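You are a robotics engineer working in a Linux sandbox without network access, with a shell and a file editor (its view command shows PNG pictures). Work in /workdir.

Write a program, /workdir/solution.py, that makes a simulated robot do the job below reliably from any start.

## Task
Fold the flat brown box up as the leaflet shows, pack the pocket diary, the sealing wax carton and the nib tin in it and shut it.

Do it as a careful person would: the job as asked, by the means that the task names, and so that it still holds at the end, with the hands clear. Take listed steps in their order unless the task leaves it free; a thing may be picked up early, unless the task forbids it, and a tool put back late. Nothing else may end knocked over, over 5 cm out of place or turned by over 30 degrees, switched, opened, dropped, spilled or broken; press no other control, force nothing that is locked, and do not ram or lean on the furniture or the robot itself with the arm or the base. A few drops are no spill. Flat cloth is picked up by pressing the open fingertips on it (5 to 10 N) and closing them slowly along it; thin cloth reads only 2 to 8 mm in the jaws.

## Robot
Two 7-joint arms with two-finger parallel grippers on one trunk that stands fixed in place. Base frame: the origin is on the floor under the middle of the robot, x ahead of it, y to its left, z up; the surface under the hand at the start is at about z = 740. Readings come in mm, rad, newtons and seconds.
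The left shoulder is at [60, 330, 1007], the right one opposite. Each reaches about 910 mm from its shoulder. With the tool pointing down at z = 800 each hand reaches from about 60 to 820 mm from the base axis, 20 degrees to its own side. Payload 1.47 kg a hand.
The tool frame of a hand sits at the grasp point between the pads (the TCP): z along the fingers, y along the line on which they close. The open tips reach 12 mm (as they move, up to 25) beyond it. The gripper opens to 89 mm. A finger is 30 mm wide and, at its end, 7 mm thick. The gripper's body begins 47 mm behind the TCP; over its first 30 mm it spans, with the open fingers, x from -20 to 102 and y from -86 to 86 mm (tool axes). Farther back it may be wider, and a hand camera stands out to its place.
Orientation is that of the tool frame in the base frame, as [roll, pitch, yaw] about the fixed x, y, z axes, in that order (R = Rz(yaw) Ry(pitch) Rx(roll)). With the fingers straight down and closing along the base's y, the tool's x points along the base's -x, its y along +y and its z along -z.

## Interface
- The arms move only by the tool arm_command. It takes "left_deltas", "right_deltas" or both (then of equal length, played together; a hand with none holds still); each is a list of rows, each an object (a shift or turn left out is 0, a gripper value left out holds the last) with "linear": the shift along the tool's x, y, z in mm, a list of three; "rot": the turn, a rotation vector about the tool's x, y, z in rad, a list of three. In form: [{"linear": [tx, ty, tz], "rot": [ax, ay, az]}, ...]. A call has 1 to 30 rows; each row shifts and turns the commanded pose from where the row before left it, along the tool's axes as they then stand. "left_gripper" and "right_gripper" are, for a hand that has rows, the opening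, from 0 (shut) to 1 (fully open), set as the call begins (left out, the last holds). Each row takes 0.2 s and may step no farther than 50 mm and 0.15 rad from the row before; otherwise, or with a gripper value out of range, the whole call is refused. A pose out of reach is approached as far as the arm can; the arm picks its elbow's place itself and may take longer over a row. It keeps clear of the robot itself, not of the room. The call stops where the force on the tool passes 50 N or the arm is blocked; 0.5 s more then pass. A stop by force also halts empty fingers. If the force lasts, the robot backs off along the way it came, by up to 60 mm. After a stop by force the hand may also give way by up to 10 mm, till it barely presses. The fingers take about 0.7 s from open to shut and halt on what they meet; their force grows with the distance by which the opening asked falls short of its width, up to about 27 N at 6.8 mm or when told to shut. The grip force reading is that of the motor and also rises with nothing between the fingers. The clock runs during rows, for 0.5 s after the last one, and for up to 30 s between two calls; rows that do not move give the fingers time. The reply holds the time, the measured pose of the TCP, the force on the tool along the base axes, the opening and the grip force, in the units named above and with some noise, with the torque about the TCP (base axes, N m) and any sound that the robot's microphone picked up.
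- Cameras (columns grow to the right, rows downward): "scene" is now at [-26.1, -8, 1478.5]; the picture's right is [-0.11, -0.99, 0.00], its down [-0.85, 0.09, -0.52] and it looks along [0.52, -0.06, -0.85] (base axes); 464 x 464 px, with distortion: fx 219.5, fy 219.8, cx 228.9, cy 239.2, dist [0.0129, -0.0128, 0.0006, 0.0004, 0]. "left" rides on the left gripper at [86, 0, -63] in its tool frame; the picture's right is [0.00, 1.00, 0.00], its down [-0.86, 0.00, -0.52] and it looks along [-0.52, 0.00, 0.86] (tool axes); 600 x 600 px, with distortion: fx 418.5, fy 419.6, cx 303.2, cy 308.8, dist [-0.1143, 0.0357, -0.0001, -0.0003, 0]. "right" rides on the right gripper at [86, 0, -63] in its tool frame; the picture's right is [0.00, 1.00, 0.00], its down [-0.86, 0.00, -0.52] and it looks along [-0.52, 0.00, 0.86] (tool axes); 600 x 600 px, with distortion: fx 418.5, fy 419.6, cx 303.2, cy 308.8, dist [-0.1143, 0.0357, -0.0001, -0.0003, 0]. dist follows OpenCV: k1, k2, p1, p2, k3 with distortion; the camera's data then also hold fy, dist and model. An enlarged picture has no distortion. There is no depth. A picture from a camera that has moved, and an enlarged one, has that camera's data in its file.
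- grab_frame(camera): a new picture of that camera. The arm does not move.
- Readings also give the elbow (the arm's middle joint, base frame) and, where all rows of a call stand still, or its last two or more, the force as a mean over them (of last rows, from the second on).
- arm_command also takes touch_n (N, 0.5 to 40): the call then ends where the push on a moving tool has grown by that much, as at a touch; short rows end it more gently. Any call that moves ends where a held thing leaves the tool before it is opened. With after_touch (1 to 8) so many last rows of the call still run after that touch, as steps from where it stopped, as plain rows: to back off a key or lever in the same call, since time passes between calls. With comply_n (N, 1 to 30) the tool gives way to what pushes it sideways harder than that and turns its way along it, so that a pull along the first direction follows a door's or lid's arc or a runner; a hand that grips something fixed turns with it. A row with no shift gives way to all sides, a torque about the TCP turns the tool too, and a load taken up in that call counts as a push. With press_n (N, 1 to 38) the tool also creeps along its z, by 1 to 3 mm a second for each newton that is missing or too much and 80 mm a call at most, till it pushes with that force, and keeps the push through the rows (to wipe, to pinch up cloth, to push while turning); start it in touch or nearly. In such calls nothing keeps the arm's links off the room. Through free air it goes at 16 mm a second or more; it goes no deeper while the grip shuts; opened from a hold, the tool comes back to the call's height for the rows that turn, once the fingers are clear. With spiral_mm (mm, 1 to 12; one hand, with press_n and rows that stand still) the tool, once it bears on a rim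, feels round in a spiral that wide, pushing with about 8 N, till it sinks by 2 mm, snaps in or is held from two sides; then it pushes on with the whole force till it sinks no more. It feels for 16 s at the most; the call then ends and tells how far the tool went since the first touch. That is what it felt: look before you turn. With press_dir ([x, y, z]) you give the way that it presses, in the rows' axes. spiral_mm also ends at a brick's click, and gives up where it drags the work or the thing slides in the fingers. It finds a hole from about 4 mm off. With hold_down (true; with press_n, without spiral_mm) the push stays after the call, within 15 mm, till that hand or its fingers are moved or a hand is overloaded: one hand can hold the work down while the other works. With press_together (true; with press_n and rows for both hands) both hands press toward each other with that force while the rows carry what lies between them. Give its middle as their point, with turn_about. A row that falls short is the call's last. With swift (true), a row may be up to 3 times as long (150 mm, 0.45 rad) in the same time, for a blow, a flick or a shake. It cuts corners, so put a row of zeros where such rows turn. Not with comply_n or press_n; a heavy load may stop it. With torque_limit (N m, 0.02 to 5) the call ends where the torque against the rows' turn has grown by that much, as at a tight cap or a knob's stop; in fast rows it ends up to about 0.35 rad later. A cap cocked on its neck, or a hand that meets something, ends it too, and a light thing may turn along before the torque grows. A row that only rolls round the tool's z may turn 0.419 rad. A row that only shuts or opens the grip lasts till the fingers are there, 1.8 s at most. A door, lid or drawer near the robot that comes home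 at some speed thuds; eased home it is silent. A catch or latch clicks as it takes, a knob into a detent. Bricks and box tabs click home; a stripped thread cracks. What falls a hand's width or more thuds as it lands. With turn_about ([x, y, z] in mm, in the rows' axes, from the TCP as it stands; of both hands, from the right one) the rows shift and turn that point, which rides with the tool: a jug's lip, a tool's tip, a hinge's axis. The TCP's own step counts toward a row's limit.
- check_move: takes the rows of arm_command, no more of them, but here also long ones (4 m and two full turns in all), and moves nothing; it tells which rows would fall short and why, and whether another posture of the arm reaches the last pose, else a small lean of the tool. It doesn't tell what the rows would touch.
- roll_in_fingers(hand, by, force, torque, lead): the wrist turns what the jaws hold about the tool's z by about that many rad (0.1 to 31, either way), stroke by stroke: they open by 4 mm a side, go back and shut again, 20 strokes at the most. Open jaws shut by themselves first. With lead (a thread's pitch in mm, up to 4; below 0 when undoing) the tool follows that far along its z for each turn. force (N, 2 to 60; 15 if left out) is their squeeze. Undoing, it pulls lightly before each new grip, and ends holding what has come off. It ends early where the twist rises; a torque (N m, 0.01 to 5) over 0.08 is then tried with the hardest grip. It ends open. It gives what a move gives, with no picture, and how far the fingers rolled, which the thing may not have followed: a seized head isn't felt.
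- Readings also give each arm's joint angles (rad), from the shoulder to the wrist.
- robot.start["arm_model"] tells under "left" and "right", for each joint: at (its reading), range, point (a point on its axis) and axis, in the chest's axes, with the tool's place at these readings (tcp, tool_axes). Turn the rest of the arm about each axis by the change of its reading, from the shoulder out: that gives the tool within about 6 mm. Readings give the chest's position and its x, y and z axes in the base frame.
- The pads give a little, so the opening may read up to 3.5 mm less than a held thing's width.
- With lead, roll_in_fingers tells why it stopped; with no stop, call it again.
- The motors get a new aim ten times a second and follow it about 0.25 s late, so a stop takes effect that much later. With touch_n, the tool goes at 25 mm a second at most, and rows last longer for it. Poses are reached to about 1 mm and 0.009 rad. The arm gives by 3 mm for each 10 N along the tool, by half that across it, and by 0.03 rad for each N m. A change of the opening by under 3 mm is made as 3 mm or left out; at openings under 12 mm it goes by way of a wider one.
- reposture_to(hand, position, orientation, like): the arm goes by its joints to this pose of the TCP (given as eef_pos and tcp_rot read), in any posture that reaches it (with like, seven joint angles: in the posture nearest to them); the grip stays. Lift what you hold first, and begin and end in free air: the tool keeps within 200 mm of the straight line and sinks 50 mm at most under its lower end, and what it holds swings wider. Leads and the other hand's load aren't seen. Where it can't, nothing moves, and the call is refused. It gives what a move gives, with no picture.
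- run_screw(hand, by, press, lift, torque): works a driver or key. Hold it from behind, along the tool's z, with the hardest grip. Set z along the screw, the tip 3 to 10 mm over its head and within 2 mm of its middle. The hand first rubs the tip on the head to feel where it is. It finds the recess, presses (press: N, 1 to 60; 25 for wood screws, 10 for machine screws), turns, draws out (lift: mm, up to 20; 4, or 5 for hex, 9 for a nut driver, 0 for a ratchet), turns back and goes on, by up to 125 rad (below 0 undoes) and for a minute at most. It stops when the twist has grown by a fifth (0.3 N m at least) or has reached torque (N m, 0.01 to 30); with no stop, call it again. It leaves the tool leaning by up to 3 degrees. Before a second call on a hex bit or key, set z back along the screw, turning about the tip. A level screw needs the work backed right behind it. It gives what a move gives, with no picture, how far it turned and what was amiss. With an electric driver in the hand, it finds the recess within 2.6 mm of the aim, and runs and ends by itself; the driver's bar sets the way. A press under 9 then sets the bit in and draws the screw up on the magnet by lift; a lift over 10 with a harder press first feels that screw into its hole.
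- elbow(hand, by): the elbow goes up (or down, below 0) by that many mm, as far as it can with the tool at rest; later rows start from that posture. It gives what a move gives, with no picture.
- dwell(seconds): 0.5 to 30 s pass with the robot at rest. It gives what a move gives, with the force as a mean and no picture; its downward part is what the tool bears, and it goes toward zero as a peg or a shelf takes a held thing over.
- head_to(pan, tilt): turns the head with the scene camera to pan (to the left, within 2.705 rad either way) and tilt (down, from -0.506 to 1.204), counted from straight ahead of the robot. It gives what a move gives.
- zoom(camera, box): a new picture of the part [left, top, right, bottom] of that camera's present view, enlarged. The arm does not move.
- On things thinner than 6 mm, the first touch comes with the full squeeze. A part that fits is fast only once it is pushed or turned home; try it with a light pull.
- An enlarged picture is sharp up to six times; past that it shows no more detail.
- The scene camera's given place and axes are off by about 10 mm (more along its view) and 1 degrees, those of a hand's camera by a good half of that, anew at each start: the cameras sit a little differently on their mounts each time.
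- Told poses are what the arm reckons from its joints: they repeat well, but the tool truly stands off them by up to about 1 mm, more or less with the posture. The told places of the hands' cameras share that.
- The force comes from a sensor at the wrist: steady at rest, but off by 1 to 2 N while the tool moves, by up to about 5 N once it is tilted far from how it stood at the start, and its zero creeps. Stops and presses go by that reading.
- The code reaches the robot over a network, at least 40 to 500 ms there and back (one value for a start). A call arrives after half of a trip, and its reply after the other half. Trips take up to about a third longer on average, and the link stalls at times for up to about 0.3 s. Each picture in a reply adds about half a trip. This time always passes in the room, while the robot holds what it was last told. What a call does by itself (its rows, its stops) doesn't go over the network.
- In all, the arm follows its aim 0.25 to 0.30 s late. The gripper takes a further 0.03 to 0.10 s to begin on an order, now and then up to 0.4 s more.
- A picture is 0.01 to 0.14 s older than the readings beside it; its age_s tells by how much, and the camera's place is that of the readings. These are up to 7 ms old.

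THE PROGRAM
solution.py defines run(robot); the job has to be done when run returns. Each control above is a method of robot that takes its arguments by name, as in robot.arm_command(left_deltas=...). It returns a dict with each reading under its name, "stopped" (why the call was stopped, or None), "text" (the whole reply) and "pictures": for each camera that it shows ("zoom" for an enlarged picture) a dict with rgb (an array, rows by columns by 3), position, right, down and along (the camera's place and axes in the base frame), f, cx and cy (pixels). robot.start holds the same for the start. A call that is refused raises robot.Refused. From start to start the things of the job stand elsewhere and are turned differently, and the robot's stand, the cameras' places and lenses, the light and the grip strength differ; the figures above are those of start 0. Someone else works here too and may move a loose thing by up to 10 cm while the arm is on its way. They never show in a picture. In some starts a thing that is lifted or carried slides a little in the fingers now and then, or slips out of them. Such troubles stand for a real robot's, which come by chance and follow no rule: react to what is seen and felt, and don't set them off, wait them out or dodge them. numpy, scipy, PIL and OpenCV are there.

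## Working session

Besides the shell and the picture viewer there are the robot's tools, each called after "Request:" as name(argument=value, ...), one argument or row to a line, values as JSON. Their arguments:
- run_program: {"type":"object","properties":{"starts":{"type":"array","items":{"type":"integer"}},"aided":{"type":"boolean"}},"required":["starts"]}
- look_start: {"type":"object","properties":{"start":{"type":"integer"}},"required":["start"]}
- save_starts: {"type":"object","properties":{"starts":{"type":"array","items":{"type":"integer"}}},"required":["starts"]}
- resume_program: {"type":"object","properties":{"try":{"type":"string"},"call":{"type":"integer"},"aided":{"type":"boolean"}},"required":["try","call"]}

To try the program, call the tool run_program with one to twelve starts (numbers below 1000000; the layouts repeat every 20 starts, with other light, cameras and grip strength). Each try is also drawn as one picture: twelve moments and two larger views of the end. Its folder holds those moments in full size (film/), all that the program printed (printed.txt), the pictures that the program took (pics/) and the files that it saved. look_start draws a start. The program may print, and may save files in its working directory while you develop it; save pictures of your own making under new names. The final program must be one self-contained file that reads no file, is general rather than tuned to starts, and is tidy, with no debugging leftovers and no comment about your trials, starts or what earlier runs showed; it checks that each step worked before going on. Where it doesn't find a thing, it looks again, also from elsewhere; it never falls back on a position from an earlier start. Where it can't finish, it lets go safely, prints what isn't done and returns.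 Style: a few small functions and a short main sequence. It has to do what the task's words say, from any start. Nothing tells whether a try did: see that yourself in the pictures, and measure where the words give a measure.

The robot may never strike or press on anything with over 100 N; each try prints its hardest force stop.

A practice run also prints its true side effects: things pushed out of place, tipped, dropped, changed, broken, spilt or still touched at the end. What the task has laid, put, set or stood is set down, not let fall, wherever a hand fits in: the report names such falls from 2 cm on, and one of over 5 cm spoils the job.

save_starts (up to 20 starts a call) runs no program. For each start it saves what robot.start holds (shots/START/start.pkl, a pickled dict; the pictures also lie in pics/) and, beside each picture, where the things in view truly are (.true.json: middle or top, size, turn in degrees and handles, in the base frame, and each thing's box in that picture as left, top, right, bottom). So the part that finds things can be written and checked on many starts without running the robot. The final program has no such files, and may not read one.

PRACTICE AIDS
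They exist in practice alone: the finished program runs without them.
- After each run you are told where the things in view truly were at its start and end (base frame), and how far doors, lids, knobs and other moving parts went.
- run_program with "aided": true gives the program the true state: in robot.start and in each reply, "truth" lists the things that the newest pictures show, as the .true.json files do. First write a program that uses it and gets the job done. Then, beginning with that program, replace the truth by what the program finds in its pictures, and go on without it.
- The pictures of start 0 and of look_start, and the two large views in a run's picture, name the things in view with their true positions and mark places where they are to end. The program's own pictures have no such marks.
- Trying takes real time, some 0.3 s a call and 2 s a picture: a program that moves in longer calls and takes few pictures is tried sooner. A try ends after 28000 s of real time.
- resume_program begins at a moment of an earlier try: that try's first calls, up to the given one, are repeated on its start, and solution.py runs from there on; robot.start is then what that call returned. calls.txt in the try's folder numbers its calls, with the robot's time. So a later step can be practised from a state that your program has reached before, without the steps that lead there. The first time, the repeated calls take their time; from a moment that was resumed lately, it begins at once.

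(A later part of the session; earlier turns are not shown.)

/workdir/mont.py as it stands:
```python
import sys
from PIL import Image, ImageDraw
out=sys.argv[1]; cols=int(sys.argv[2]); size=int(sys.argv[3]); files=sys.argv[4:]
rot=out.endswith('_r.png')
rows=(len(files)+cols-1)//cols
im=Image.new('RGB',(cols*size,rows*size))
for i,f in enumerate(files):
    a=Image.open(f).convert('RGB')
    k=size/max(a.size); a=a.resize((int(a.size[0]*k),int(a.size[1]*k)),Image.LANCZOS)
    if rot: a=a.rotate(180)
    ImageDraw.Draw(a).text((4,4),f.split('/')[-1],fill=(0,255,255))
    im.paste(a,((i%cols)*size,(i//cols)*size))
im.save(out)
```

```bash
cd /workdir; for s in 2 13 6; do grep -E "slide_blank" runs/039_start$s/printed.txt | head -7 | tail -3| cut -c1-220; done; echo; grep -hE "S[nf]=1(39|[4-7][0-9])" runs/0[0-3]*/printed.txt | sed -E 's/.*box\[[^]]*\]//' | head -8; grep -hE -A2 "S[nf]=1([4-7][0-9])" runs/0[0-3]*/printed.txt | grep -E "^end" | sed -E 's/.*box\[[^]]*\]//' | head; for r in 036_start0 036_start2 039_start2 039_start13 039_start6; do grep -E "crease_side:2(2[0-9]|3[0-9]) " runs/$r/printed.txt | awk '/F\[ ?-?[3-9]\./ && /w6/' | cut -c1-120; done; python3 mont.py pics/m.png 3 500 runs/039_start12/film/1[01]* runs/039_start2/film/11* $(ls runs/039_start12/pics/*zoom.png | tail -1) $(ls runs/039_start2/pics/*zoom.png | tail -1) $(ls runs/039_start13/pics/*zoom.png | tail -1)
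```

```text
  slide_blank:204 R[  -0.  -230.7    3. ]F[0.2 0.  0.3]w0.0
  slide_blank:211 L[  4.6 139.4   5.9]F[ 4.2 -0.9  9.5]w0.0 ERR[ 4.6 -0.6  6.1 -0.1 -0.8  0.1] R[   1.1 -231.7    2.9]F[-4.4 -2.8 12.8]w0.0 ERR[ 1.1 -1.7  5.9 -0.3 -0.1  0.3]
  slide_blank:212 L[ -0.7 140.4  19.4]F[-0.2  0.1  0.5]w0.0 R[   0.4 -230.    17.4]F[-0.3  0.1  0.2]w0.0
  slide_blank:204 R[   0.9 -229.5    2.8]F[ 0.6 -0.4  0.3]w0.0
  slide_blank:211 L[  5.9 139.9   6.4]F[4.9 1.1 8.4]w0.0 ERR[ 5.9 -0.1  5.6  0.3 -0.6  0.3] R[  -0.8 -230.2    2.5]F[-6.6 -1.2 15.9]w0.0 ERR[-0.8 -0.2  5.7  0.   0.2  0. ]
  slide_blank:212 L[  0.3 140.   20.8]F[-0.3  0.4 -0.4]w0.0 R[  -1.9 -230.    17. ]F[ 0.2 -0.1 -0.4]w0.0
  slide_blank:204 R[   2.2 -229.     2.9]F[ 0.3 -0.3  0.8]w0.0
  slide_blank:211 L[  4.4 143.3   6. ]F[ 1.9  8.4 12.9]w0.0 ERR[ 4.4  3.3  5.   0.  -0.2 -0.1] R[   2.5 -227.9    2.6]F[-1.2  3.2 16.1]w0.0 ERR[ 2.5  2.1  5.7  0.1 -0.2 -0.1]
  slide_blank:212 L[ -0.3 140.1  21.3]F[-0.2  0.3 -0.9]w0.0 R[  -0.7 -230.6   16.7]F[ 0.3 -0.3  0.1]w0.0

 y176 t0 Ebf=-12 Eff=-12 Sf=140 Sn=76
 y176 t0 Ebf=-17 Eff=-17 Sf=142 Sn=76
 y175 t0 Ebn=-20 Efn=-20 Sf=15 Sn=143
 y175 t0 Ebn=-28 Efn=-28 Sf=15 Sn=147
 y175 t0 Ebn=-55 Efn=-55 Sf=15 Sn=153
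 y176 t0 Ebn=-56 Efn=-56 Sf=15 Sn=154
 y176 t0 Ebf=-4 Eff=-4 Sf=84 Sn=76
  crease_side:222 R[103.2 -21.1  -1.2]F[ 6.7  0.4 -0.6]w61.2 ERR[ 3.3 -1.4 -0.  -0.2 -0.5  0.1]
  crease_side:226 R[103.  -21.2  -1.2]F[ 7.9 -0.2 -0.5]w61.6 ERR[ 4.1 -1.5 -0.  -0.2 -0.6  0.1]
  crease_side:227 R[ 21.  -20.4 172.3]F[ 7.2 -0.6  3.5]w61.6 ERR[ 3.9 -0.7  2.1 -0.3 -0.9  0.2]
  crease_side:229 R[ 95.  -20.6  57.2]F[6.7 0.1 1.8]w61.6 ERR[ 3.6 -0.9  1.3 -0.1 -0.7  0.1]
  crease_side:226 L[-98.7 -20.7  -1. ]F[-3.   0.9  0.8]w60.8
  crease_side:222 R[104.8 -20.5  -0.1]F[ 6.9  1.5 -0.1]w61.2 ERR[ 4.3 -2.6  1.1 -0.3 -0.6  0.1]
  crease_side:226 R[104.7 -20.8  -0.1]F[ 7.5  1.7 -0.2]w61.6 ERR[ 4.9 -3.1  1.1 -0.3 -0.6  0.1]
  crease_side:222 L[-99.9 -20.6  -2.7]F[-6.8  0.9  2.6]w61.6
  crease_side:226 L[-99.1 -21.   -2.9]F[-8.2  1.3  3. ]w61.6 ERR[-4.   0.8 -0.4 -0.1  0.6 -0.4]
  crease_side:227 L[ -9.1 -20.3 162.2]F[-4.3 -0.3  2.2]w60.9
  crease_side:226 R[104.3 -20.5   0.2]F[ 7.2  1.8 -0.5]w61.2 ERR[ 4.4 -1.1  1.6  0.  -0.5 -0. ]
  crease_side:230 R[104.3 -20.6   0.3]F[ 7.2  1.5 -0.4]w61.2 ERR[ 4.8 -1.3  1.7  0.  -0.5 -0. ]
  crease_side:226 L[-100.6  -19.9   -2.4]F[-4.2  1.6  2.5]w60.9 ERR[-3.5  0.6 -0.1 -0.2  0.4 -0.2]
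  crease_side:230 L[-99.6 -20.8  -2.5]F[-6.4  1.6  2.8]w61.2 ERR[-6.   0.1 -0.2 -0.4  0.6 -0.2]
  crease_side:231 L[-25.4 -20.9 149.6]F[-4.3  0.3  2.4]w60.9 ERR[-18.8   1.7 -12.   -0.2   0.4   0.1]
  crease_side:226 R[103.9 -20.6  -0.1]F[ 6.9  0.  -0.4]w61.1 ERR[ 4.  -1.   1.1 -0.1 -0.5 -0.1]
  crease_side:230 R[103.9 -21.1   0.3]F[ 7.1  0.2 -0.5]w61.1 ERR[ 4.8 -1.5  1.5 -0.1 -0.5 -0.1]
  crease_side:230 L[-99.7 -20.6  -1.3]F[-5.2  1.3  0.5]w61.1 ERR[-4.  -0.2  0.4 -0.   0.4 -0.1]
  crease_side:226 R[103.3 -20.   -0.6]F[ 5.  -0.8 -0.4]w60.9 ERR[ 3.5 -0.   0.5 -0.2 -0.3 -0. ]
  crease_side:230 R[102.4 -20.6   0.2]F[ 7.9 -0.7  0.3]w61.5 ERR[ 5.  -0.6  1.4 -0.3 -0.5 -0. ]
  crease_side:231 R[ 20.4 -20.1 171.4]F[ 6.5 -0.7  3.5]w61.5 ERR[ 4.2 -0.2  2.3 -0.3 -0.7 -0.1]
  crease_side:233 R[ 93.6 -21.   57.1]F[ 5.8 -1.6  2.2]w61.1 ERR[ 3.6 -1.1  1.6 -0.4 -0.5  0.1]
  crease_side:230 L[-99.  -21.2  -0.8]F[-5.5  0.9  1.5]w61.1 ERR[-3.2 -1.2  0.6 -0.1  0.3 -0.1]
```

View /workdir/pics/m.png

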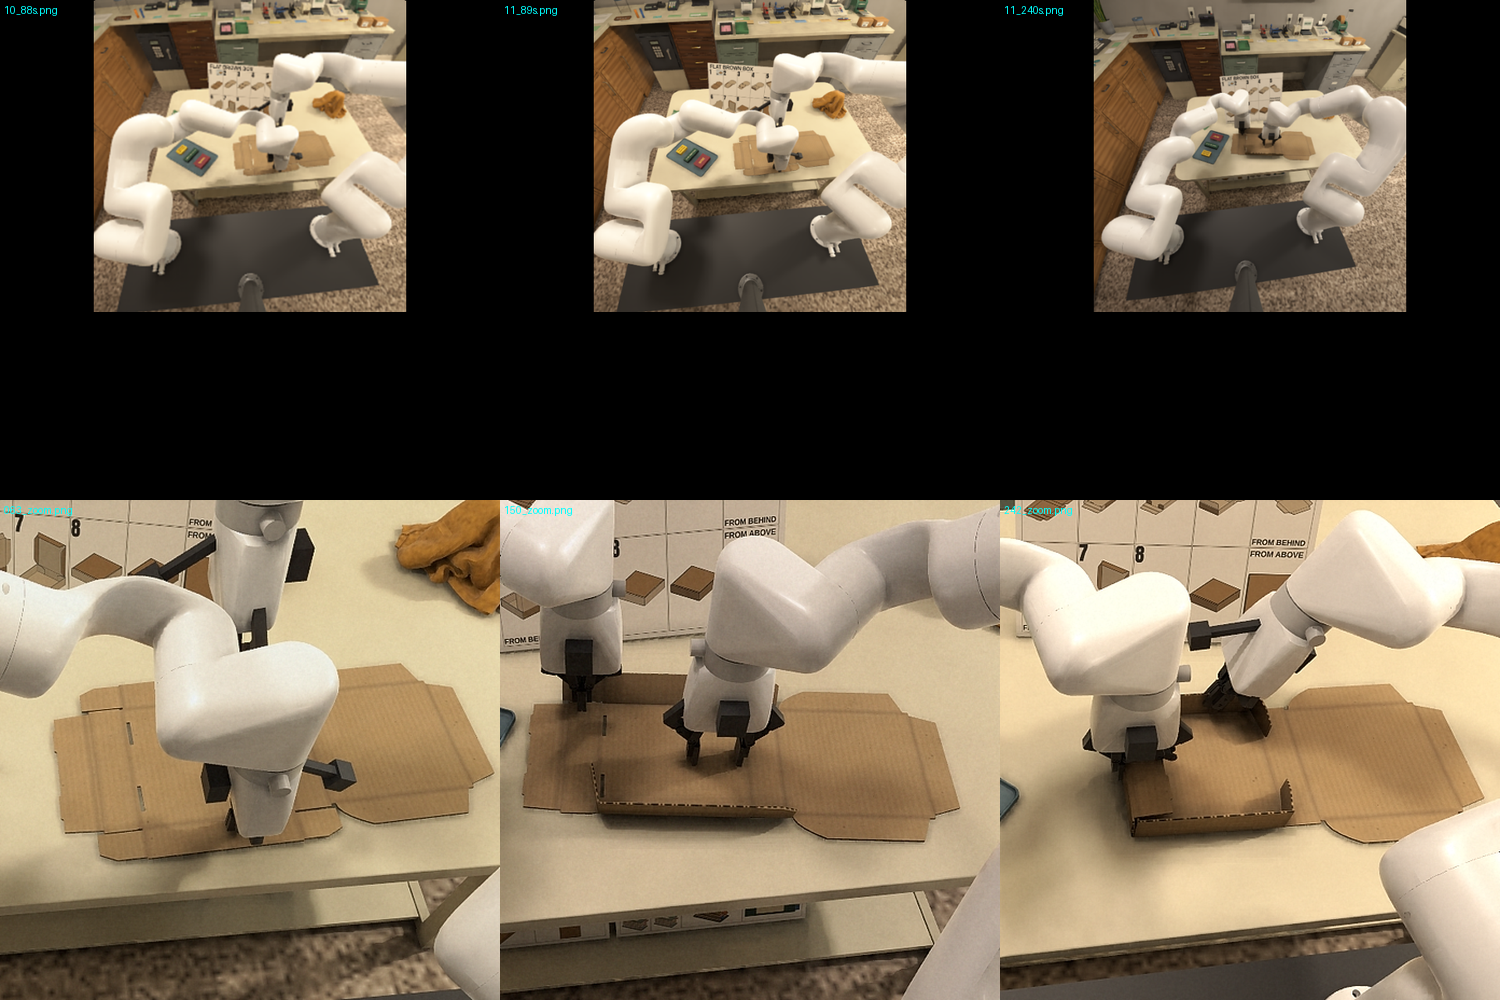

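```bash
cd /workdir && ls && cat p1_head.py p2_arms.py p3_eyes.py
```

```text
base.py
body.py
dev.py
exp.py
free.py
free2.py
kin.py
mk
mock.py
mont.py
mx
old
p1_head.py
p2_arms.py
p3_eyes.py
p4_steps.py
p5_main.py
pics
runs
shots
show_truth.py
solution.py
start0
steps.py
vt.py
"""Folds the flat mailer box, packs the three things in it and shuts it.

Box frame: origin on the table under the middle of the box's floor, X away from the
robot, Y toward the front wall, z up. A hand's pose is [x, y, z, yaw, lean_x, lean_y]:
the place of its shut fingertips, the heading of the tool's x, and how far the wrist
leans out of the vertical toward x and y. Lengths are in mm and angles in degrees.
"""
import cv2
import numpy as np
from scipy.optimize import least_squares
from scipy.spatial.transform import Rotation

TABLE = 740.0
TIP = 24.4                      # from the TCP to the end of the shut fingers
OPEN = 88.8
LEFT, RIGHT = "left", "right"
NEAR, FAR = -1, 1
SIDE = {NEAR: "near", FAR: "far"}
ALONG = {LEFT: 360, RIGHT: 0}   # yaws at which the jaws close along the box's Y
ACROSS = {LEFT: 270, RIGHT: 90}  # and along its X
PARK = {LEFT: np.array([540., 60, 1020, 360, 0, 0]), RIGHT: np.array([560., -260, 1030, 0, 0, 0])}
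ELBOW_OUT = {LEFT: [-0.44, 0.6, 1.35, 1.47, -0.59, 1.53, 0.89], RIGHT: [-1.09, 0.56, 1.6, 1.66, -0.56, 1.51, 0.55]}


class Trouble(Exception):
    """A step did not go as it should."""


def sind(angle):
    return np.sin(np.radians(angle))


def cosd(angle):
    return np.cos(np.radians(angle))


def turn(axis, angle):
    return Rotation.from_rotvec(np.multiply(axis, angle), degrees=True).as_matrix()


def spin(angle):
    return turn((0, 0, 1), angle)


def attitude(yaw, lean_x, lean_y):
    return turn((-lean_y, lean_x, 0), 1) @ spin(yaw) @ np.diag([1., -1, -1])


def shifted(pose, x=0, y=0, z=0):
    return pose + [x, y, z, 0, 0, 0]


def sweep(start, end, step):
    """Values from start to end, both included, at most a step apart."""
    return np.linspace(start, end, int(np.ceil(abs(end - start) / step)) + 1)


# ---------------------------------------------------------------- arms

class Arms:
    """Moves the hands through poses, keeping track of what each was last told."""

    def __init__(self, robot):
        self.robot, self.last = robot, robot.start
        self.aim = dict(PARK)
        self.aim = {hand: self.pose(hand) for hand in PARK}

    def pose(self, hand):
        axes = Rotation.from_euler("xyz", self.last[hand + "_tcp_rot"]).as_matrix()
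        out = -axes[:2, 2]
        lean = out / max(np.hypot(*out), 1e-9) * np.degrees(np.arctan2(np.hypot(*out), -axes[2, 2]))
        heading = turn((lean[1], -lean[0], 0), 1) @ axes[:, 0]
        yaw = np.degrees(np.arctan2(heading[1], heading[0]))
        yaw += 360 * round((self.aim[hand][3] - yaw) / 360)
        return np.r_[self.last[hand + "_eef_pos"] + TIP * axes[:, 2], yaw, lean]

    def width(self, hand):
        return self.last[hand + "_width"]

    def force(self, hand):
        return np.array(self.last[hand + "_wrist_force"])

    @staticmethod
    def divide(start, path, step):
        poses = []
        for a, b in zip([start, *path], path):
            d = b - a
            count = int(max(np.linalg.norm(d[:3]) / step, (abs(d[3]) + np.hypot(*d[4:])) / 7.5) - 1e-6) + 1
            poses += list(np.linspace(a, b, count + 1)[1:])
        return poses

    @staticmethod
    def row(a, b):
        was, now = attitude(*a[3:]), attitude(*b[3:])
        shift = b[:3] - a[:3] - TIP * (now[:, 2] - was[:, 2])
        return {"linear": (was.T @ shift).tolist(), "rot": Rotation.from_matrix(was.T @ now).as_rotvec().tolist()}

    def play(self, paths, widths, step=40, **options):
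        """Runs each hand's path, all at once; tells whether a touch ended it."""
        todo = {hand: self.divide(self.aim[hand], path, step) for hand, path in paths.items()}
        grips = {hand + "_gripper": w / OPEN for hand, w in widths.items() if w is not None}
        count = max(map(len, todo.values()))
        todo = {hand: poses + poses[-1:] * (count - len(poses)) for hand, poses in todo.items()}
        for first in range(0, count, 30):
            part = {hand: [self.aim[hand], *poses[first:first + 30]] for hand, poses in todo.items()}
            rows = {hand + "_deltas": list(map(self.row, poses, poses[1:])) for hand, poses in part.items()}
            self.last = self.robot.arm_command(**rows, **grips, **options)
            why = self.last["stopped"]
            for hand, poses in part.items():
                self.aim[hand] = self.pose(hand) if why or "press_n" in options else poses[-1]
            if why and "held thing" in why:
                done = first + (int(why.split()[3].strip(":")) if "in row" in why else 30) - 1
                return self.play({h: p[min(done, count - 1):] for h, p in todo.items()}, widths, step, **options)
            if why and "touch_n" in options and "changed by as much" in why:
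                return True
            if why:
                raise Trouble(why)
        return False

    def move(self, hand, *path, width=None, step=40, **options):
        return self.play({hand: path}, {hand: width}, step, **options)

    def grip(self, hand, width):
        self.move(hand, self.aim[hand], self.aim[hand], width=width)

    def grip_card(self, hand):
        self.grip(hand, 0)
        if not 1 < self.width(hand) < 6:
            raise Trouble(f"the {hand} jaws read {self.width(hand)} mm, not one layer of card")

    def wait(self, seconds):
        self.last = self.robot.dwell(seconds=seconds)

    def touch(self, hand, pose, newtons=3):
        """Comes down on whatever is at the pose."""
        self.move(hand, shifted(pose, z=12), step=15)
        if not self.move(hand, shifted(pose, z=-12), step=2, touch_n=newtons):
            raise Trouble(f"the {hand} hand touched nothing")

    def pin(self, hand, pose, newtons):
        """Holds the work down at the pose until that hand moves again."""
        self.touch(hand, pose)
        for push in [newtons] if newtons <= 20 else [0.6 * newtons, newtons]:
            down = -attitude(*self.aim[hand][3:])[2]
            self.move(hand, *[self.aim[hand]] * 4, press_n=push, hold_down=True, press_dir=down.tolist())

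    def lift(self, hand, x=0, y=0, z=60):
        """Eases off what the hand presses on, then rises."""
        self.move(hand, shifted(self.aim[hand], 0.3 * x, 0.3 * y, 21), step=3)
        self.move(hand, shifted(self.aim[hand], 0.7 * x, 0.7 * y, z - 21))
        self.aim[hand] = self.pose(hand)

    def park(self, hands=(RIGHT, LEFT)):
        """Raises the hands to where their cameras overlook the table, elbows out."""
        self.play({h: [np.r_[self.aim[h][:2], max(self.aim[h][2], TABLE + 140), self.aim[h][3:]], PARK[h]]
                   for h in hands}, {h: 0 for h in hands})
        for hand in hands:
            if np.abs(np.subtract(self.last[hand + "_joint angles"], ELBOW_OUT[hand])).max() > 0.15:
                self.repose(hand)
            self.aim[hand] = self.pose(hand)

    def repose(self, hand):
        axes = attitude(*PARK[hand][3:])
        self.last = self.robot.reposture_to(
            hand=hand, position=(PARK[hand][:3] - TIP * axes[:, 2]).tolist(),
            orientation=Rotation.from_matrix(axes).as_euler("xyz").tolist(), like=ELBOW_OUT[hand])
        self.aim[hand] = PARK[hand]


# ---------------------------------------------------------------- box

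class Box:
    def __init__(self, robot):
        self.robot = robot
        self.place, self.yaw, self.fold = np.zeros(3), 0, {}

    def at(self, x, y, z, yaw, lean=(0, 0), width=None):
        """The hand's pose for a point of the box frame; with a width, the tip of the tool's +y pad goes there."""
        angles = np.r_[yaw + self.yaw, spin(self.yaw)[:2, :2] @ lean]
        pad = [0, 0, 0] if width is None else [0, width / 2, np.sqrt(55 ** 2 - (width / 2 - 8.9) ** 2) - 54.3]
        return np.r_[self.place + spin(self.yaw) @ [x, y, z] - attitude(*angles) @ pad, angles]
```

```bash
cd /workdir && cat p4_steps.py p5_main.py dev.py mk mx
```

```text
# ---------------------------------------------------------------- folding

def hover(arms, left=None, right=None, height=70):
    """Brings the hands, each given as (pose, opening), to a height over their poses."""
    goals = {hand: goal for hand, goal in ((LEFT, left), (RIGHT, right)) if goal is not None}
    arms.play({hand: [shifted(pose, z=height + 40), shifted(pose, z=height)] for hand, (pose, _) in goals.items()},
              {hand: width for hand, (_, width) in goals.items()})


def swing(point, hinge_y, angle):
    """A point of the box frame after a turn about a crease that runs along X on the table."""
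    hinge = np.array([0, hinge_y, 1.5])
    return hinge + turn((1, 0, 0), angle) @ (point - hinge)


def slide_blank(arms, box, goal):
    """Draws the blank under both hands to where they can work on it, square to the robot."""
    fingers = lambda: {LEFT: box.at(0, 140, 8, ALONG[LEFT], (-14, 14)), RIGHT: box.at(0, -230, 3, ALONG[RIGHT])}
    hover(arms, **{hand: (pose, 0) for hand, pose in fingers().items()})
    for hand, pose in fingers().items():
        arms.touch(hand, pose)
    depth = {hand: arms.aim[hand][2] - pose[2] - 6 for hand, pose in fingers().items()}
    paths = {LEFT: [], RIGHT: []}
    for x, y, yaw in np.linspace([*box.place[:2], box.yaw], [*goal, 0], 25):
        box.place[:2], box.yaw = (x, y), yaw
        for hand, pose in fingers().items():
            paths[hand].append(shifted(pose, z=depth[hand]))
    arms.play(paths, {})
    arms.play({hand: [shifted(arms.aim[hand], z=20)] for hand in paths}, {}, step=5)


def crease_side(arms, box, side):
    """Pins a side wall and tilts the blank up by its opposite edge, so that the crease gives."""
    holder, lifter = (LEFT, RIGHT) if side == NEAR else (RIGHT, LEFT)
    edge = lambda x, z: box.at(-side * x, -20, z, ACROSS[lifter], (-4 * side, 0), 60)
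    pin = box.at(side * 103, -20, 3, ACROSS[holder], (5 * side, 0))
    hover(arms, **{holder: (pin, 0), lifter: (edge(146, 0), 60)})
    arms.pin(holder, pin, 20)
    arms.touch(lifter, edge(146, 0), 2)
    floor = arms.aim[lifter][2] - edge(146, 0)[2] - 0.3
    raised = 55 * sind(box.fold[SIDE[-side] + " side"])
    x = 130 - 0.3 * raised
    arms.move(lifter, edge(x, floor), step=6)
    x -= 0.8 * np.clip(8 + side * arms.force(lifter)[0], -5, 5)
    reach = x + 91.5
    arc = lambda a: edge(reach * cosd(a) - raised * sind(a) - 91.5, floor + reach * sind(a) + raised * (cosd(a) - 1))
    arms.move(lifter, arc(0), step=6)
    arms.move(lifter, *map(arc, sweep(3, 51, 3)))
    arms.wait(5)
    arms.move(lifter, *map(arc, sweep(48, 15, 3)))
    arms.move(lifter, shifted(arms.aim[lifter], x=-25 * side), step=8)
    arms.move(lifter, shifted(arms.aim[lifter], x=-10 * side, z=30))
    arms.lift(holder)


def fold_side(arms, box, side):
    """Pushes a creased side wall well past upright, so that it springs back to nearly so."""
    holder, pusher = (LEFT, RIGHT) if side == FAR else (RIGHT, LEFT)
    pad = lambda x, z: box.at(side * x, -20, z, ACROSS[pusher], (4 * side, 0), 45)
    pin = box.at(-side * 45, -20, 3, ACROSS[holder], (-22 * side, 0))
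    hover(arms, **{holder: (pin, 0), pusher: (pad(146, 0), 45)})
    arms.pin(holder, pin, 22)
    arms.move(pusher, pad(146, 2), step=12)
    arms.move(pusher, pad(126, 2), pad(118, 9), pad(110, 16), pad(100, 22), pad(90, 24), pad(78, 24), pad(64, 19), step=4)
    arms.wait(3)
    arms.move(pusher, pad(85, 28), pad(112, 28), pad(115, 80), step=12)
    arms.lift(holder)


def fold_ears(arms, box, end):
    """Swings both ears in at the front (end 1) or at the back (end -1)."""
    holder, pusher = (RIGHT, LEFT) if end > 0 else (LEFT, RIGHT)
    arc = lambda side, a, z=9, r=37: box.at(side * (95 - r * sind(a)), end * (93.3 + r * cosd(a)), z, ALONG[pusher])
    pin = box.at(0, -end * 55, 1, ALONG[holder])
    hover(arms, **{holder: (pin, 50), pusher: (arc(NEAR, -55, r=45), 0)})
    arms.pin(holder, pin, 14)
    for side in (NEAR, FAR):
        arms.move(pusher, arc(side, -55, 80, 45))
        arms.move(pusher, arc(side, -55, 9, 45), step=12)
        arms.move(pusher, *[arc(side, a) for a in sweep(-40, 113, 8)])
        arms.wait(1.5)
        arms.move(pusher, *[arc(side, a) for a in sweep(113, 40, 18)], arc(side, 35, 80))
    arms.lift(holder)


def side_grip(box, hand, hinge_y=0, tilt=0):
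    """Where a hand holds its side wall, with the box tilted about a crease."""
    point, lean = ((-91.5, -15, 24), 40) if hand == LEFT else ((91.5, -35, 22), -25)
    return box.at(*swing(point, hinge_y, tilt), ACROSS[hand], (0, lean - tilt))


def take_side(arms, box, hand):
    arms.move(hand, side_grip(box, hand), step=12)
    arms.grip_card(hand)


def leave_side(arms, hand):
    arms.grip(hand, 45)
    arms.move(hand, shifted(arms.aim[hand], z=70))


def crease_front(arms, box):
    """Pins the front wall and tilts the box over it."""
    pin = box.at(0, 108, 3, ALONG[LEFT], (0, 20))
    hover(arms, (pin, 0), (side_grip(box, RIGHT), 50))
    arms.pin(LEFT, pin, 20)
    take_side(arms, box, RIGHT)
    arms.move(RIGHT, *[side_grip(box, RIGHT, 96.5, -a) for a in sweep(0, 48, 4)])
    arms.wait(4)
    arms.move(RIGHT, *[side_grip(box, RIGHT, 96.5, -a) for a in sweep(48, 16, 4)])
    arms.lift(LEFT)
    arms.move(RIGHT, *[side_grip(box, RIGHT, 96.5, -a) for a in sweep(12, 0, 4)])
    leave_side(arms, RIGHT)


def roll_front(arms, box):
    """Raises the front wall, rolls its inner half over the ears and presses the tabs home."""
    pad = lambda y, z, width=0, lean=0: box.at(0, y, z, ALONG[LEFT], (0, lean), width)
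    hover(arms, right=(side_grip(box, RIGHT), 50))
    take_side(arms, box, RIGHT)
    box.look()
    hover(arms, left=(pad(208, 12), 0))
    arms.move(LEFT, pad(208, 12), step=12)
    arms.move(LEFT, *[pad(109.5 + 96 * cosd(a), 96 * sind(a) - 24) for a in sweep(30, 90, 15)], step=10)
    arms.move(LEFT, pad(92, 70), pad(83, 64), pad(74, 61, 0, -3), pad(66, 54, 0, -6), pad(60, 45, 0, -10),
              pad(59, 42, 0, -12), step=3)
    for width in (14, 24, 34, 44, 54):
        arms.move(LEFT, pad(59, 42, width, -12), width=width)
    for y, z, width in ((58, 34, 54), (60, 28, 46), (63, 23, 38), (66, 14, 36), (67, 8, 33), (70, 6, 30)):
        arms.move(LEFT, pad(y, z, width), pad(y, z, width), width=width, step=5)
    pinch = lambda z, lean=0: box.at(0, 91, z, ALONG[LEFT], (0, lean))
    for lean in (0, 6, 10, 14):
        arms.move(LEFT, pinch(5, lean), pinch(5, lean), pinch(5), width=0, step=4)
        arms.wait(3)
        if arms.width(LEFT) < 11:
            break
    if not 6 < arms.width(LEFT) < 11:
        raise Trouble(f"the rolled front wall is {arms.width(LEFT)} mm thick")
    arms.grip(LEFT, 28)
    arms.move(LEFT, pinch(70), step=20)
    arms.grip(LEFT, 0)
    arms.pin(LEFT, pinch(46), 25)
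    arms.lift(LEFT)
    leave_side(arms, RIGHT)


def crease_back(arms, box):
    """Pins the back wall and tilts the box over it."""
    pin = box.at(12, -110, 12, ACROSS[RIGHT], (0, -35))
    hover(arms, (side_grip(box, LEFT), 40), (pin, 0))
    arms.pin(RIGHT, pin, 20)
    take_side(arms, box, LEFT)
    arms.move(LEFT, *[side_grip(box, LEFT, -96.5, a) for a in sweep(0, 60, 4)])
    arms.wait(4)
    arms.move(LEFT, *[side_grip(box, LEFT, -96.5, a) for a in sweep(60, 24, 4)])
    arms.lift(RIGHT, y=-50, z=140)
    arms.move(LEFT, *[side_grip(box, LEFT, -96.5, a) for a in sweep(20, 0, 4)])
    leave_side(arms, LEFT)


def on_lid(box, slope, x, out, off=0, yaw=0, twist=0):
    """A pose with the fingers lying along the open lid, `out` from the back wall's foot and `off` its face."""
    return box.at(*swing((x, -96.5 - out, 1.5 + off), -96.5, -slope), yaw, (0, slope + twist - 90))


def face_lid(arms, box, x=0):
    """The left hand steadies the box, and the right comes round to the lid's free end."""
    slope = box.fold["back wall"]
    hover(arms, left=(side_grip(box, LEFT), 40))
    take_side(arms, box, LEFT)
    arms.move(RIGHT, box.at(0, -345, 280, 0, (0, -45)), on_lid(box, slope, x, 290), width=70)
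    return slope


def raise_back(arms, box):
    """Swings the lid upright by its flap, which sets the back wall's crease."""
    slope = face_lid(arms, box)
    arms.move(RIGHT, on_lid(box, slope, 0, 233), step=15)
    arms.grip_card(RIGHT)
    arms.move(RIGHT, *[on_lid(box, a, 0, 233) for a in sweep(slope, 91, 4)])
    arms.wait(8)
    arms.move(RIGHT, *[on_lid(box, a, 0, 233) for a in sweep(88, 44, 4)])
    arms.grip(RIGHT, 70)
    arms.move(RIGHT, on_lid(box, 44, 0, 290), box.at(0, -310, 280, 0, (0, -45)))
    leave_side(arms, LEFT)


def twist(arms, arc, start, end, back):
    """Grips a flap, turns it about its crease and lets it come back to rest."""
    arms.move(RIGHT, arc(start), step=15)
    arms.grip_card(RIGHT)
    arms.move(RIGHT, *map(arc, sweep(start, end, 6)))
    arms.wait(3)
    arms.move(RIGHT, *map(arc, sweep(end, back, 6)))
    arms.grip(RIGHT, 28)


def crease_lid(arms, box):
    """Bends up the lid's two wings and its flap."""
    slope = face_lid(arms, box)
    for side in (FAR, NEAR):
        wing = lambda a, out=191: on_lid(box, slope, side * (86.5 + 20 * cosd(a)), out, 20 * sind(a), side * a)
        if (start := box.fold[SIDE[side] + " wing"]) < 30:
            arms.move(RIGHT, wing(start, 290), width=60)
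            twist(arms, wing, start, 78, 42)
            arms.move(RIGHT, wing(42, 290))
    flap = lambda a, out=7: on_lid(box, slope, 0, 226 + out * cosd(a), out * sind(a), 0, a)
    if (start := box.fold["flap"]) < 45:
        arms.move(RIGHT, flap(start, 64), width=60)
        twist(arms, flap, start, 110, 60)
        arms.move(RIGHT, flap(60, 70))
    arms.move(RIGHT, box.at(0, -310, 290, 0, (0, -15)))
    leave_side(arms, LEFT)


def fold_wings(arms, box):
    """Presses the lid to the table and lays each wing over, so that it springs back to upright."""
    slope = box.fold["back wall"]
    press = lambda a, off: box.at(*swing((0, -181.5, 1.5 + off), -96.5, -a), ALONG[LEFT], (0, 35))
    finger = lambda side, x, z: box.at(side * (x + 16), -250, z, ALONG[RIGHT], (0, -15))
    arms.play({LEFT: [press(slope, 90), press(slope, 45)], RIGHT: [finger(FAR, 125, 230)]}, {})
    arms.move(LEFT, *[press(a, 8) for a in sweep(slope, 7, 4)], step=10)
    arms.pin(LEFT, press(0, 2), 20)
    for side in (FAR, NEAR):
        arms.move(RIGHT, finger(side, 125, 90))
        arms.move(RIGHT, finger(side, 125, 8), step=15)
        arms.move(RIGHT, *[finger(side, 88 + 36 * cosd(a), 36 * sind(a) - 14) for a in sweep(45, 90, 15)],
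                  *[finger(side, 86.5 + 27 * cosd(a), 1.5 + 27 * sind(a)) for a in sweep(105, 168, 13)], step=4)
        arms.wait(2)
        arms.move(RIGHT, finger(side, 62, 18), finger(side, 85, 32), finger(side, 100, 40), finger(side, 100, 90), step=10)
    arms.move(RIGHT, finger(NEAR, 100, 240))
    arms.move(LEFT, *[press(a, 8) for a in sweep(4, 40, 4)], step=4)
    arms.move(LEFT, press(40, 60))


def lower_lid(arms, box):
    """Swings the lid over until its wings have entered between the side walls."""
    slope = box.fold["back wall"]
    behind = lambda a, off, out, lean: box.at(*swing((0, -96.5 - out, 1.5 + off), -96.5, -a), 0, (0, lean))
    on_top = lambda a, off, out, lean: box.at(0, -96.5 + out * cosd(a) - off * sind(a),
                                              44.5 + out * sind(a) + off * cosd(a), 0, (0, lean))
    pin = box.at(0, 84, 47, ALONG[LEFT], (0, 54))
    arms.play({LEFT: [shifted(pin, z=70), shifted(pin, z=30)],
               RIGHT: [box.at(0, -375, 280, 0, (0, -30)), box.at(0, -375, 130, 0, (0, -55))]}, {})
    arms.pin(LEFT, pin, 18)
    arms.move(RIGHT, behind(slope, -35, 270, -55), behind(slope, -35, 200, -55))
    arms.move(RIGHT, *[behind(a, -14, 200, np.interp(a, (40, 90), (-55, -30))) for a in sweep(slope, 88, 4)], step=15)
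    arms.move(RIGHT, *[on_top(a, np.interp(a, (24, 75, 90), (3, 6, 9)), np.interp(a, (24, 90), (110, 155)),
                              np.interp(a, (24, 90), (-20, -30))) for a in sweep(90, 24, 2)], step=15)
    arms.lift(LEFT, y=70, z=45)


def shut_lid(arms, box):
    """Lowers the lid, hooks its flap in behind the front wall and presses it home."""
    claw = lambda y, z, lean: box.at(0, y, z, ALONG[LEFT], (0, lean), 35)
    stop = lambda y, z: box.at(0, y, z, ALONG[RIGHT], (0, -20))
    lower_lid(arms, box)
    arms.move(LEFT, claw(130, 150, 24), width=35)
    arms.move(LEFT, claw(68, 130, 24), claw(68, 96, 24), step=10)
    arms.move(RIGHT, stop(-40, 130), stop(-135, 80), stop(-125, 32), stop(-107, 32), step=20)
    box.look()
    arms.move(LEFT, claw(62, 91, 28), claw(56, 86, 33), claw(49, 80, 38), claw(48, 74, 34), claw(49, 69, 30),
              claw(53, 65, 22), claw(56, 60, 14), claw(58, 54, 4), claw(58, 49, -4), claw(58, 46, -9), step=2)
    arms.wait(2)
    arms.lift(LEFT)
    arms.move(RIGHT, stop(-135, 40), stop(-160, 110))


# ---------------------------------------------------------------- packing

def pack(arms, box, name):
    """Carries a thing from where it lies to its place on the box's floor."""
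    _, width, (x, y) = THINGS[name]
    px, py, yaw = box.find(name)
    yaw = 260 + (yaw - 260) % 180
    pick = np.array([px, py, TABLE + 8, yaw, 0, 0])
    hover(arms, left=(pick, width + 16))
    arms.move(LEFT, pick, step=12)
    arms.grip(LEFT, 0)
    arms.move(LEFT, shifted(pick, z=30), step=12)
    spot = box.at(x, y, 7, ALONG[LEFT])
    arms.move(LEFT, shifted(pick, z=55), shifted(spot, z=56), step=25)
    arms.touch(LEFT, spot)
    arms.grip(LEFT, width + 10)
    arms.move(LEFT, shifted(spot, z=70), step=15)


THINGS = {"pocket diary": (78, 52, (-35, -28)), "sealing wax carton": (90, 30, (0, 42)), "nib tin": (56, 36, (45, -28))}


PLAN = [(crease_side, NEAR), (crease_side, FAR), (fold_side, NEAR), (fold_side, FAR), (fold_ears, 1), (fold_ears, -1),
        (crease_front,), (roll_front,), (crease_back,), (raise_back,), (crease_lid,), (fold_wings,),
        (pack, "pocket diary"), (pack, "sealing wax carton"), (pack, "nib tin"), (shut_lid,)]

# ================= development harness =================
import pickle
np.set_printoptions(precision=1,suppress=True,linewidth=200)
SH={'left side':'far side','right side':'near side','front wall':'front wall','wall top':'wall top','inner wall':'inner wall','back wall':'back wall','lid':'lid','lid flap':'flap','left lid wing':'far wing','right lid wing':'near wing','left front ear':'far front ear','right front ear':'near front ear','left back ear':'far back ear','right back ear':'near back ear'}
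AB={'far side':'Sf','near side':'Sn','front wall':'F','wall top':'T','inner wall':'I','back wall':'B','lid':'L','flap':'Fl','far wing':'Wf','near wing':'Wn','far front ear':'Eff','near front ear':'Efn','far back ear':'Ebf','near back ear':'Ebn'}
G={'n':0,'tag':'','seen':{}}
def true_state(T):
    T={t['name']:t for t in T}; b=T['flat brown box']; yaw=b['yaw']%360-180; ys=[]
    for n,sg in(('front wall',1),('back wall',-1)):
        t=T.get('flat brown box '+n)
        if t: ys.append(np.degrees(np.arctan2(sg*t['axis'][1],sg*t['axis'][0])))
    if ys: yaw=(np.mean(ys)+yaw)/2
    return np.array([*b['centre'][:2],TABLE]),yaw,{SH[n[15:]]:t['now'] for n,t in T.items() if 'now' in t},T
def true_look(box):
    r=box.robot; pics={}; T=[]
    sp=G['scene']; d=box.place+spin(box.yaw)@[0,-80,30]-sp['position']; z=d@sp['along']
    u,v=sp['cx']+sp['f']*(d@sp['right'])/z,sp['cy']+sp['f']*(d@sp['down'])/z; w=320*sp['f']/z
    for k,q in (('scene',r.zoom(camera='scene',box=[int(u-w),int(v-w),int(u+w),int(v+w)])),('right',r.grab_frame(camera='right')),('left',r.grab_frame(camera='left'))):
        pics[k]=list(q['pictures'].values())[0]; T+=q.get('truth',[])
    box.place,box.yaw,f,T=true_state(T); box.fold.update(f); G['seen'].update(T)
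    pickle.dump(dict(pics=pics,truth=T,fold=dict(box.fold),place=box.place,yaw=box.yaw,tag=G['tag']),open(f"look{G['n']:02d}.pkl",'wb')); G['n']+=1
    print('LOOK',G['tag'],f"t{G['arms'].last['t']:.0f}",box.place[:2],f'{box.yaw:.1f}',*[f'{AB[k]}={v:.0f}' for k,v in sorted(box.fold.items()) if abs(v)>2.5])
Box.look=true_look
Box.find=lambda box,n:(*G['seen'][n]['centre'][:2],G['seen'][n]['yaw'])
_play=Arms.play
def play(self,paths,widths,step=40,**o):
    import sys
    f=sys._getframe(1)
    while f.f_code.co_name in('move','grip','grip_card','play','touch','pin','lift','hover'): f=f.f_back
    try: return _play(self,paths,widths,step,**o)
    finally:
        b=G['box']; R=spin(b.yaw); s=''
        for h in paths:
            p=self.pose(h); e=p-self.aim[h]
            s+=f" {h[0].upper()}{R.T@(p[:3]-b.place)}F{R.T@self.force(h)}w{self.width(h)}"+(f' ERR{e}' if np.abs(e).max()>3 else '')
        snd=[l for l in self.last['text'].split('\n') if l.strip() and not l.startswith(('left','right','chest','head','t:')) and 'of its own' not in l and 'stopped: no' not in l and 'joints allow' not in l and 'changed by as much' not in l]
        print(f"  {f.f_code.co_name}:{f.f_lineno}{s}",*snd)
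Arms.play=play
_repose=Arms.repose
def repose(self,h):
    q=self.last[h+'_joint angles']; t=self.last['t']; _repose(self,h); print('  repose',h,q,'->',self.last[h+'_joint angles'],self.last['stopped'],round(self.last['t']-t,1))
Arms.repose=repose
def run(robot):
    arms=G['arms']=Arms(robot); box=G['box']=Box(robot); box.fold={k:0 for k in AB}
    box.place,box.yaw,f,T=true_state(robot.start['truth'] if FIRST<0 else robot.grab_frame(camera='scene')['truth'])
    if FIRST<0:
        robot.head_to(pan=-0.1,tilt=1.0); arms.repose(RIGHT); arms.repose(LEFT); arms.park()
    q=robot.grab_frame(camera='scene'); G['scene']=q['pictures']['scene']
    G['tag']='start'; box.look()
    if FIRST<0:
        pickle.dump(dict(pic=G['scene'],truth=q['truth']),open('scene.pkl','wb'))
        for p in (box.at(0,20,290,90),box.at(0,-200,290,-90)):
            arms.move(RIGHT,p); G['tag']='calib'; box.look()
        arms.park([RIGHT])
        key=min(GOALS,key=lambda k:np.hypot(*(box.place[:2]-k)))
        for i in range(2):
            if np.hypot(*(box.place[:2]-GOALS[key]))<10 and abs(box.yaw)<3: break
            slide_blank(arms,box,GOALS[key]); arms.park(); G['tag']='slide'; box.look()
    for i,(f,*a) in enumerate(PLAN):
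        if not FIRST<=i<=LAST: continue
        G['tag']=f'{i}:{f.__name__}:in'
        try: f(arms,box,*a)
        except Trouble as e:
            print('TROUBLE',e); box.look(); break
        arms.park(); G['tag']=f'{i}:{f.__name__}'; box.look()
    print('\n'*1500)
GOALS={(409,-195):(400,-165),(596,-212):(525,-160),(585,-264):(520,-175),(429,-217):(400,-215),(427,-91):(400,-150),(509,-94):(475,-150),(449,-158):(400,-150)}
#!/bin/bash
cd /workdir; cat p1_head.py p2_arms.py p3_eyes.py p4_steps.py p5_main.py dev.py > solution.py; echo "FIRST,LAST=${1:--1},${2:-99}" >> solution.py; python3 -c "import solution"
#!/bin/bash
# experiment build: harness + exp.py (defines body(arms,box))
cd /workdir; cat p1_head.py p2_arms.py p3_eyes.py p4_steps.py p5_main.py dev.py exp.py > solution.py; cat >> solution.py <<'F'
def st(tag=''):
    box=G['box']; sp=G['scene']; d=box.place+[0,-40,30]-sp['position']; z=d@sp['along']
    u,v=sp['cx']+sp['f']*(d@sp['right'])/z,sp['cy']+sp['f']*(d@sp['down'])/z; w=230*sp['f']/z
    p,y,f,T=true_state(box.robot.zoom(camera='scene',box=[int(u-w),int(v-w),int(u+w),int(v+w)])['truth'])
    print('ST',tag,p[:2],f'{y:.1f} tilt',T['flat brown box']['tilt'],*[f'{AB[k]}={v:.0f}' for k,v in sorted(f.items()) if abs(v)>2.5]); return p,y,f
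def run(robot):
    arms=G['arms']=Arms(robot); box=G['box']=Box(robot); box.fold={k:0 for k in AB}
    q=robot.grab_frame(camera='scene'); G['scene']=q['pictures']['scene']
    box.place,box.yaw,f,T=true_state(q['truth']); box.fold.update(f); G['seen'].update(T)
    body(arms,box)
F
python3 -c "import solution"
```

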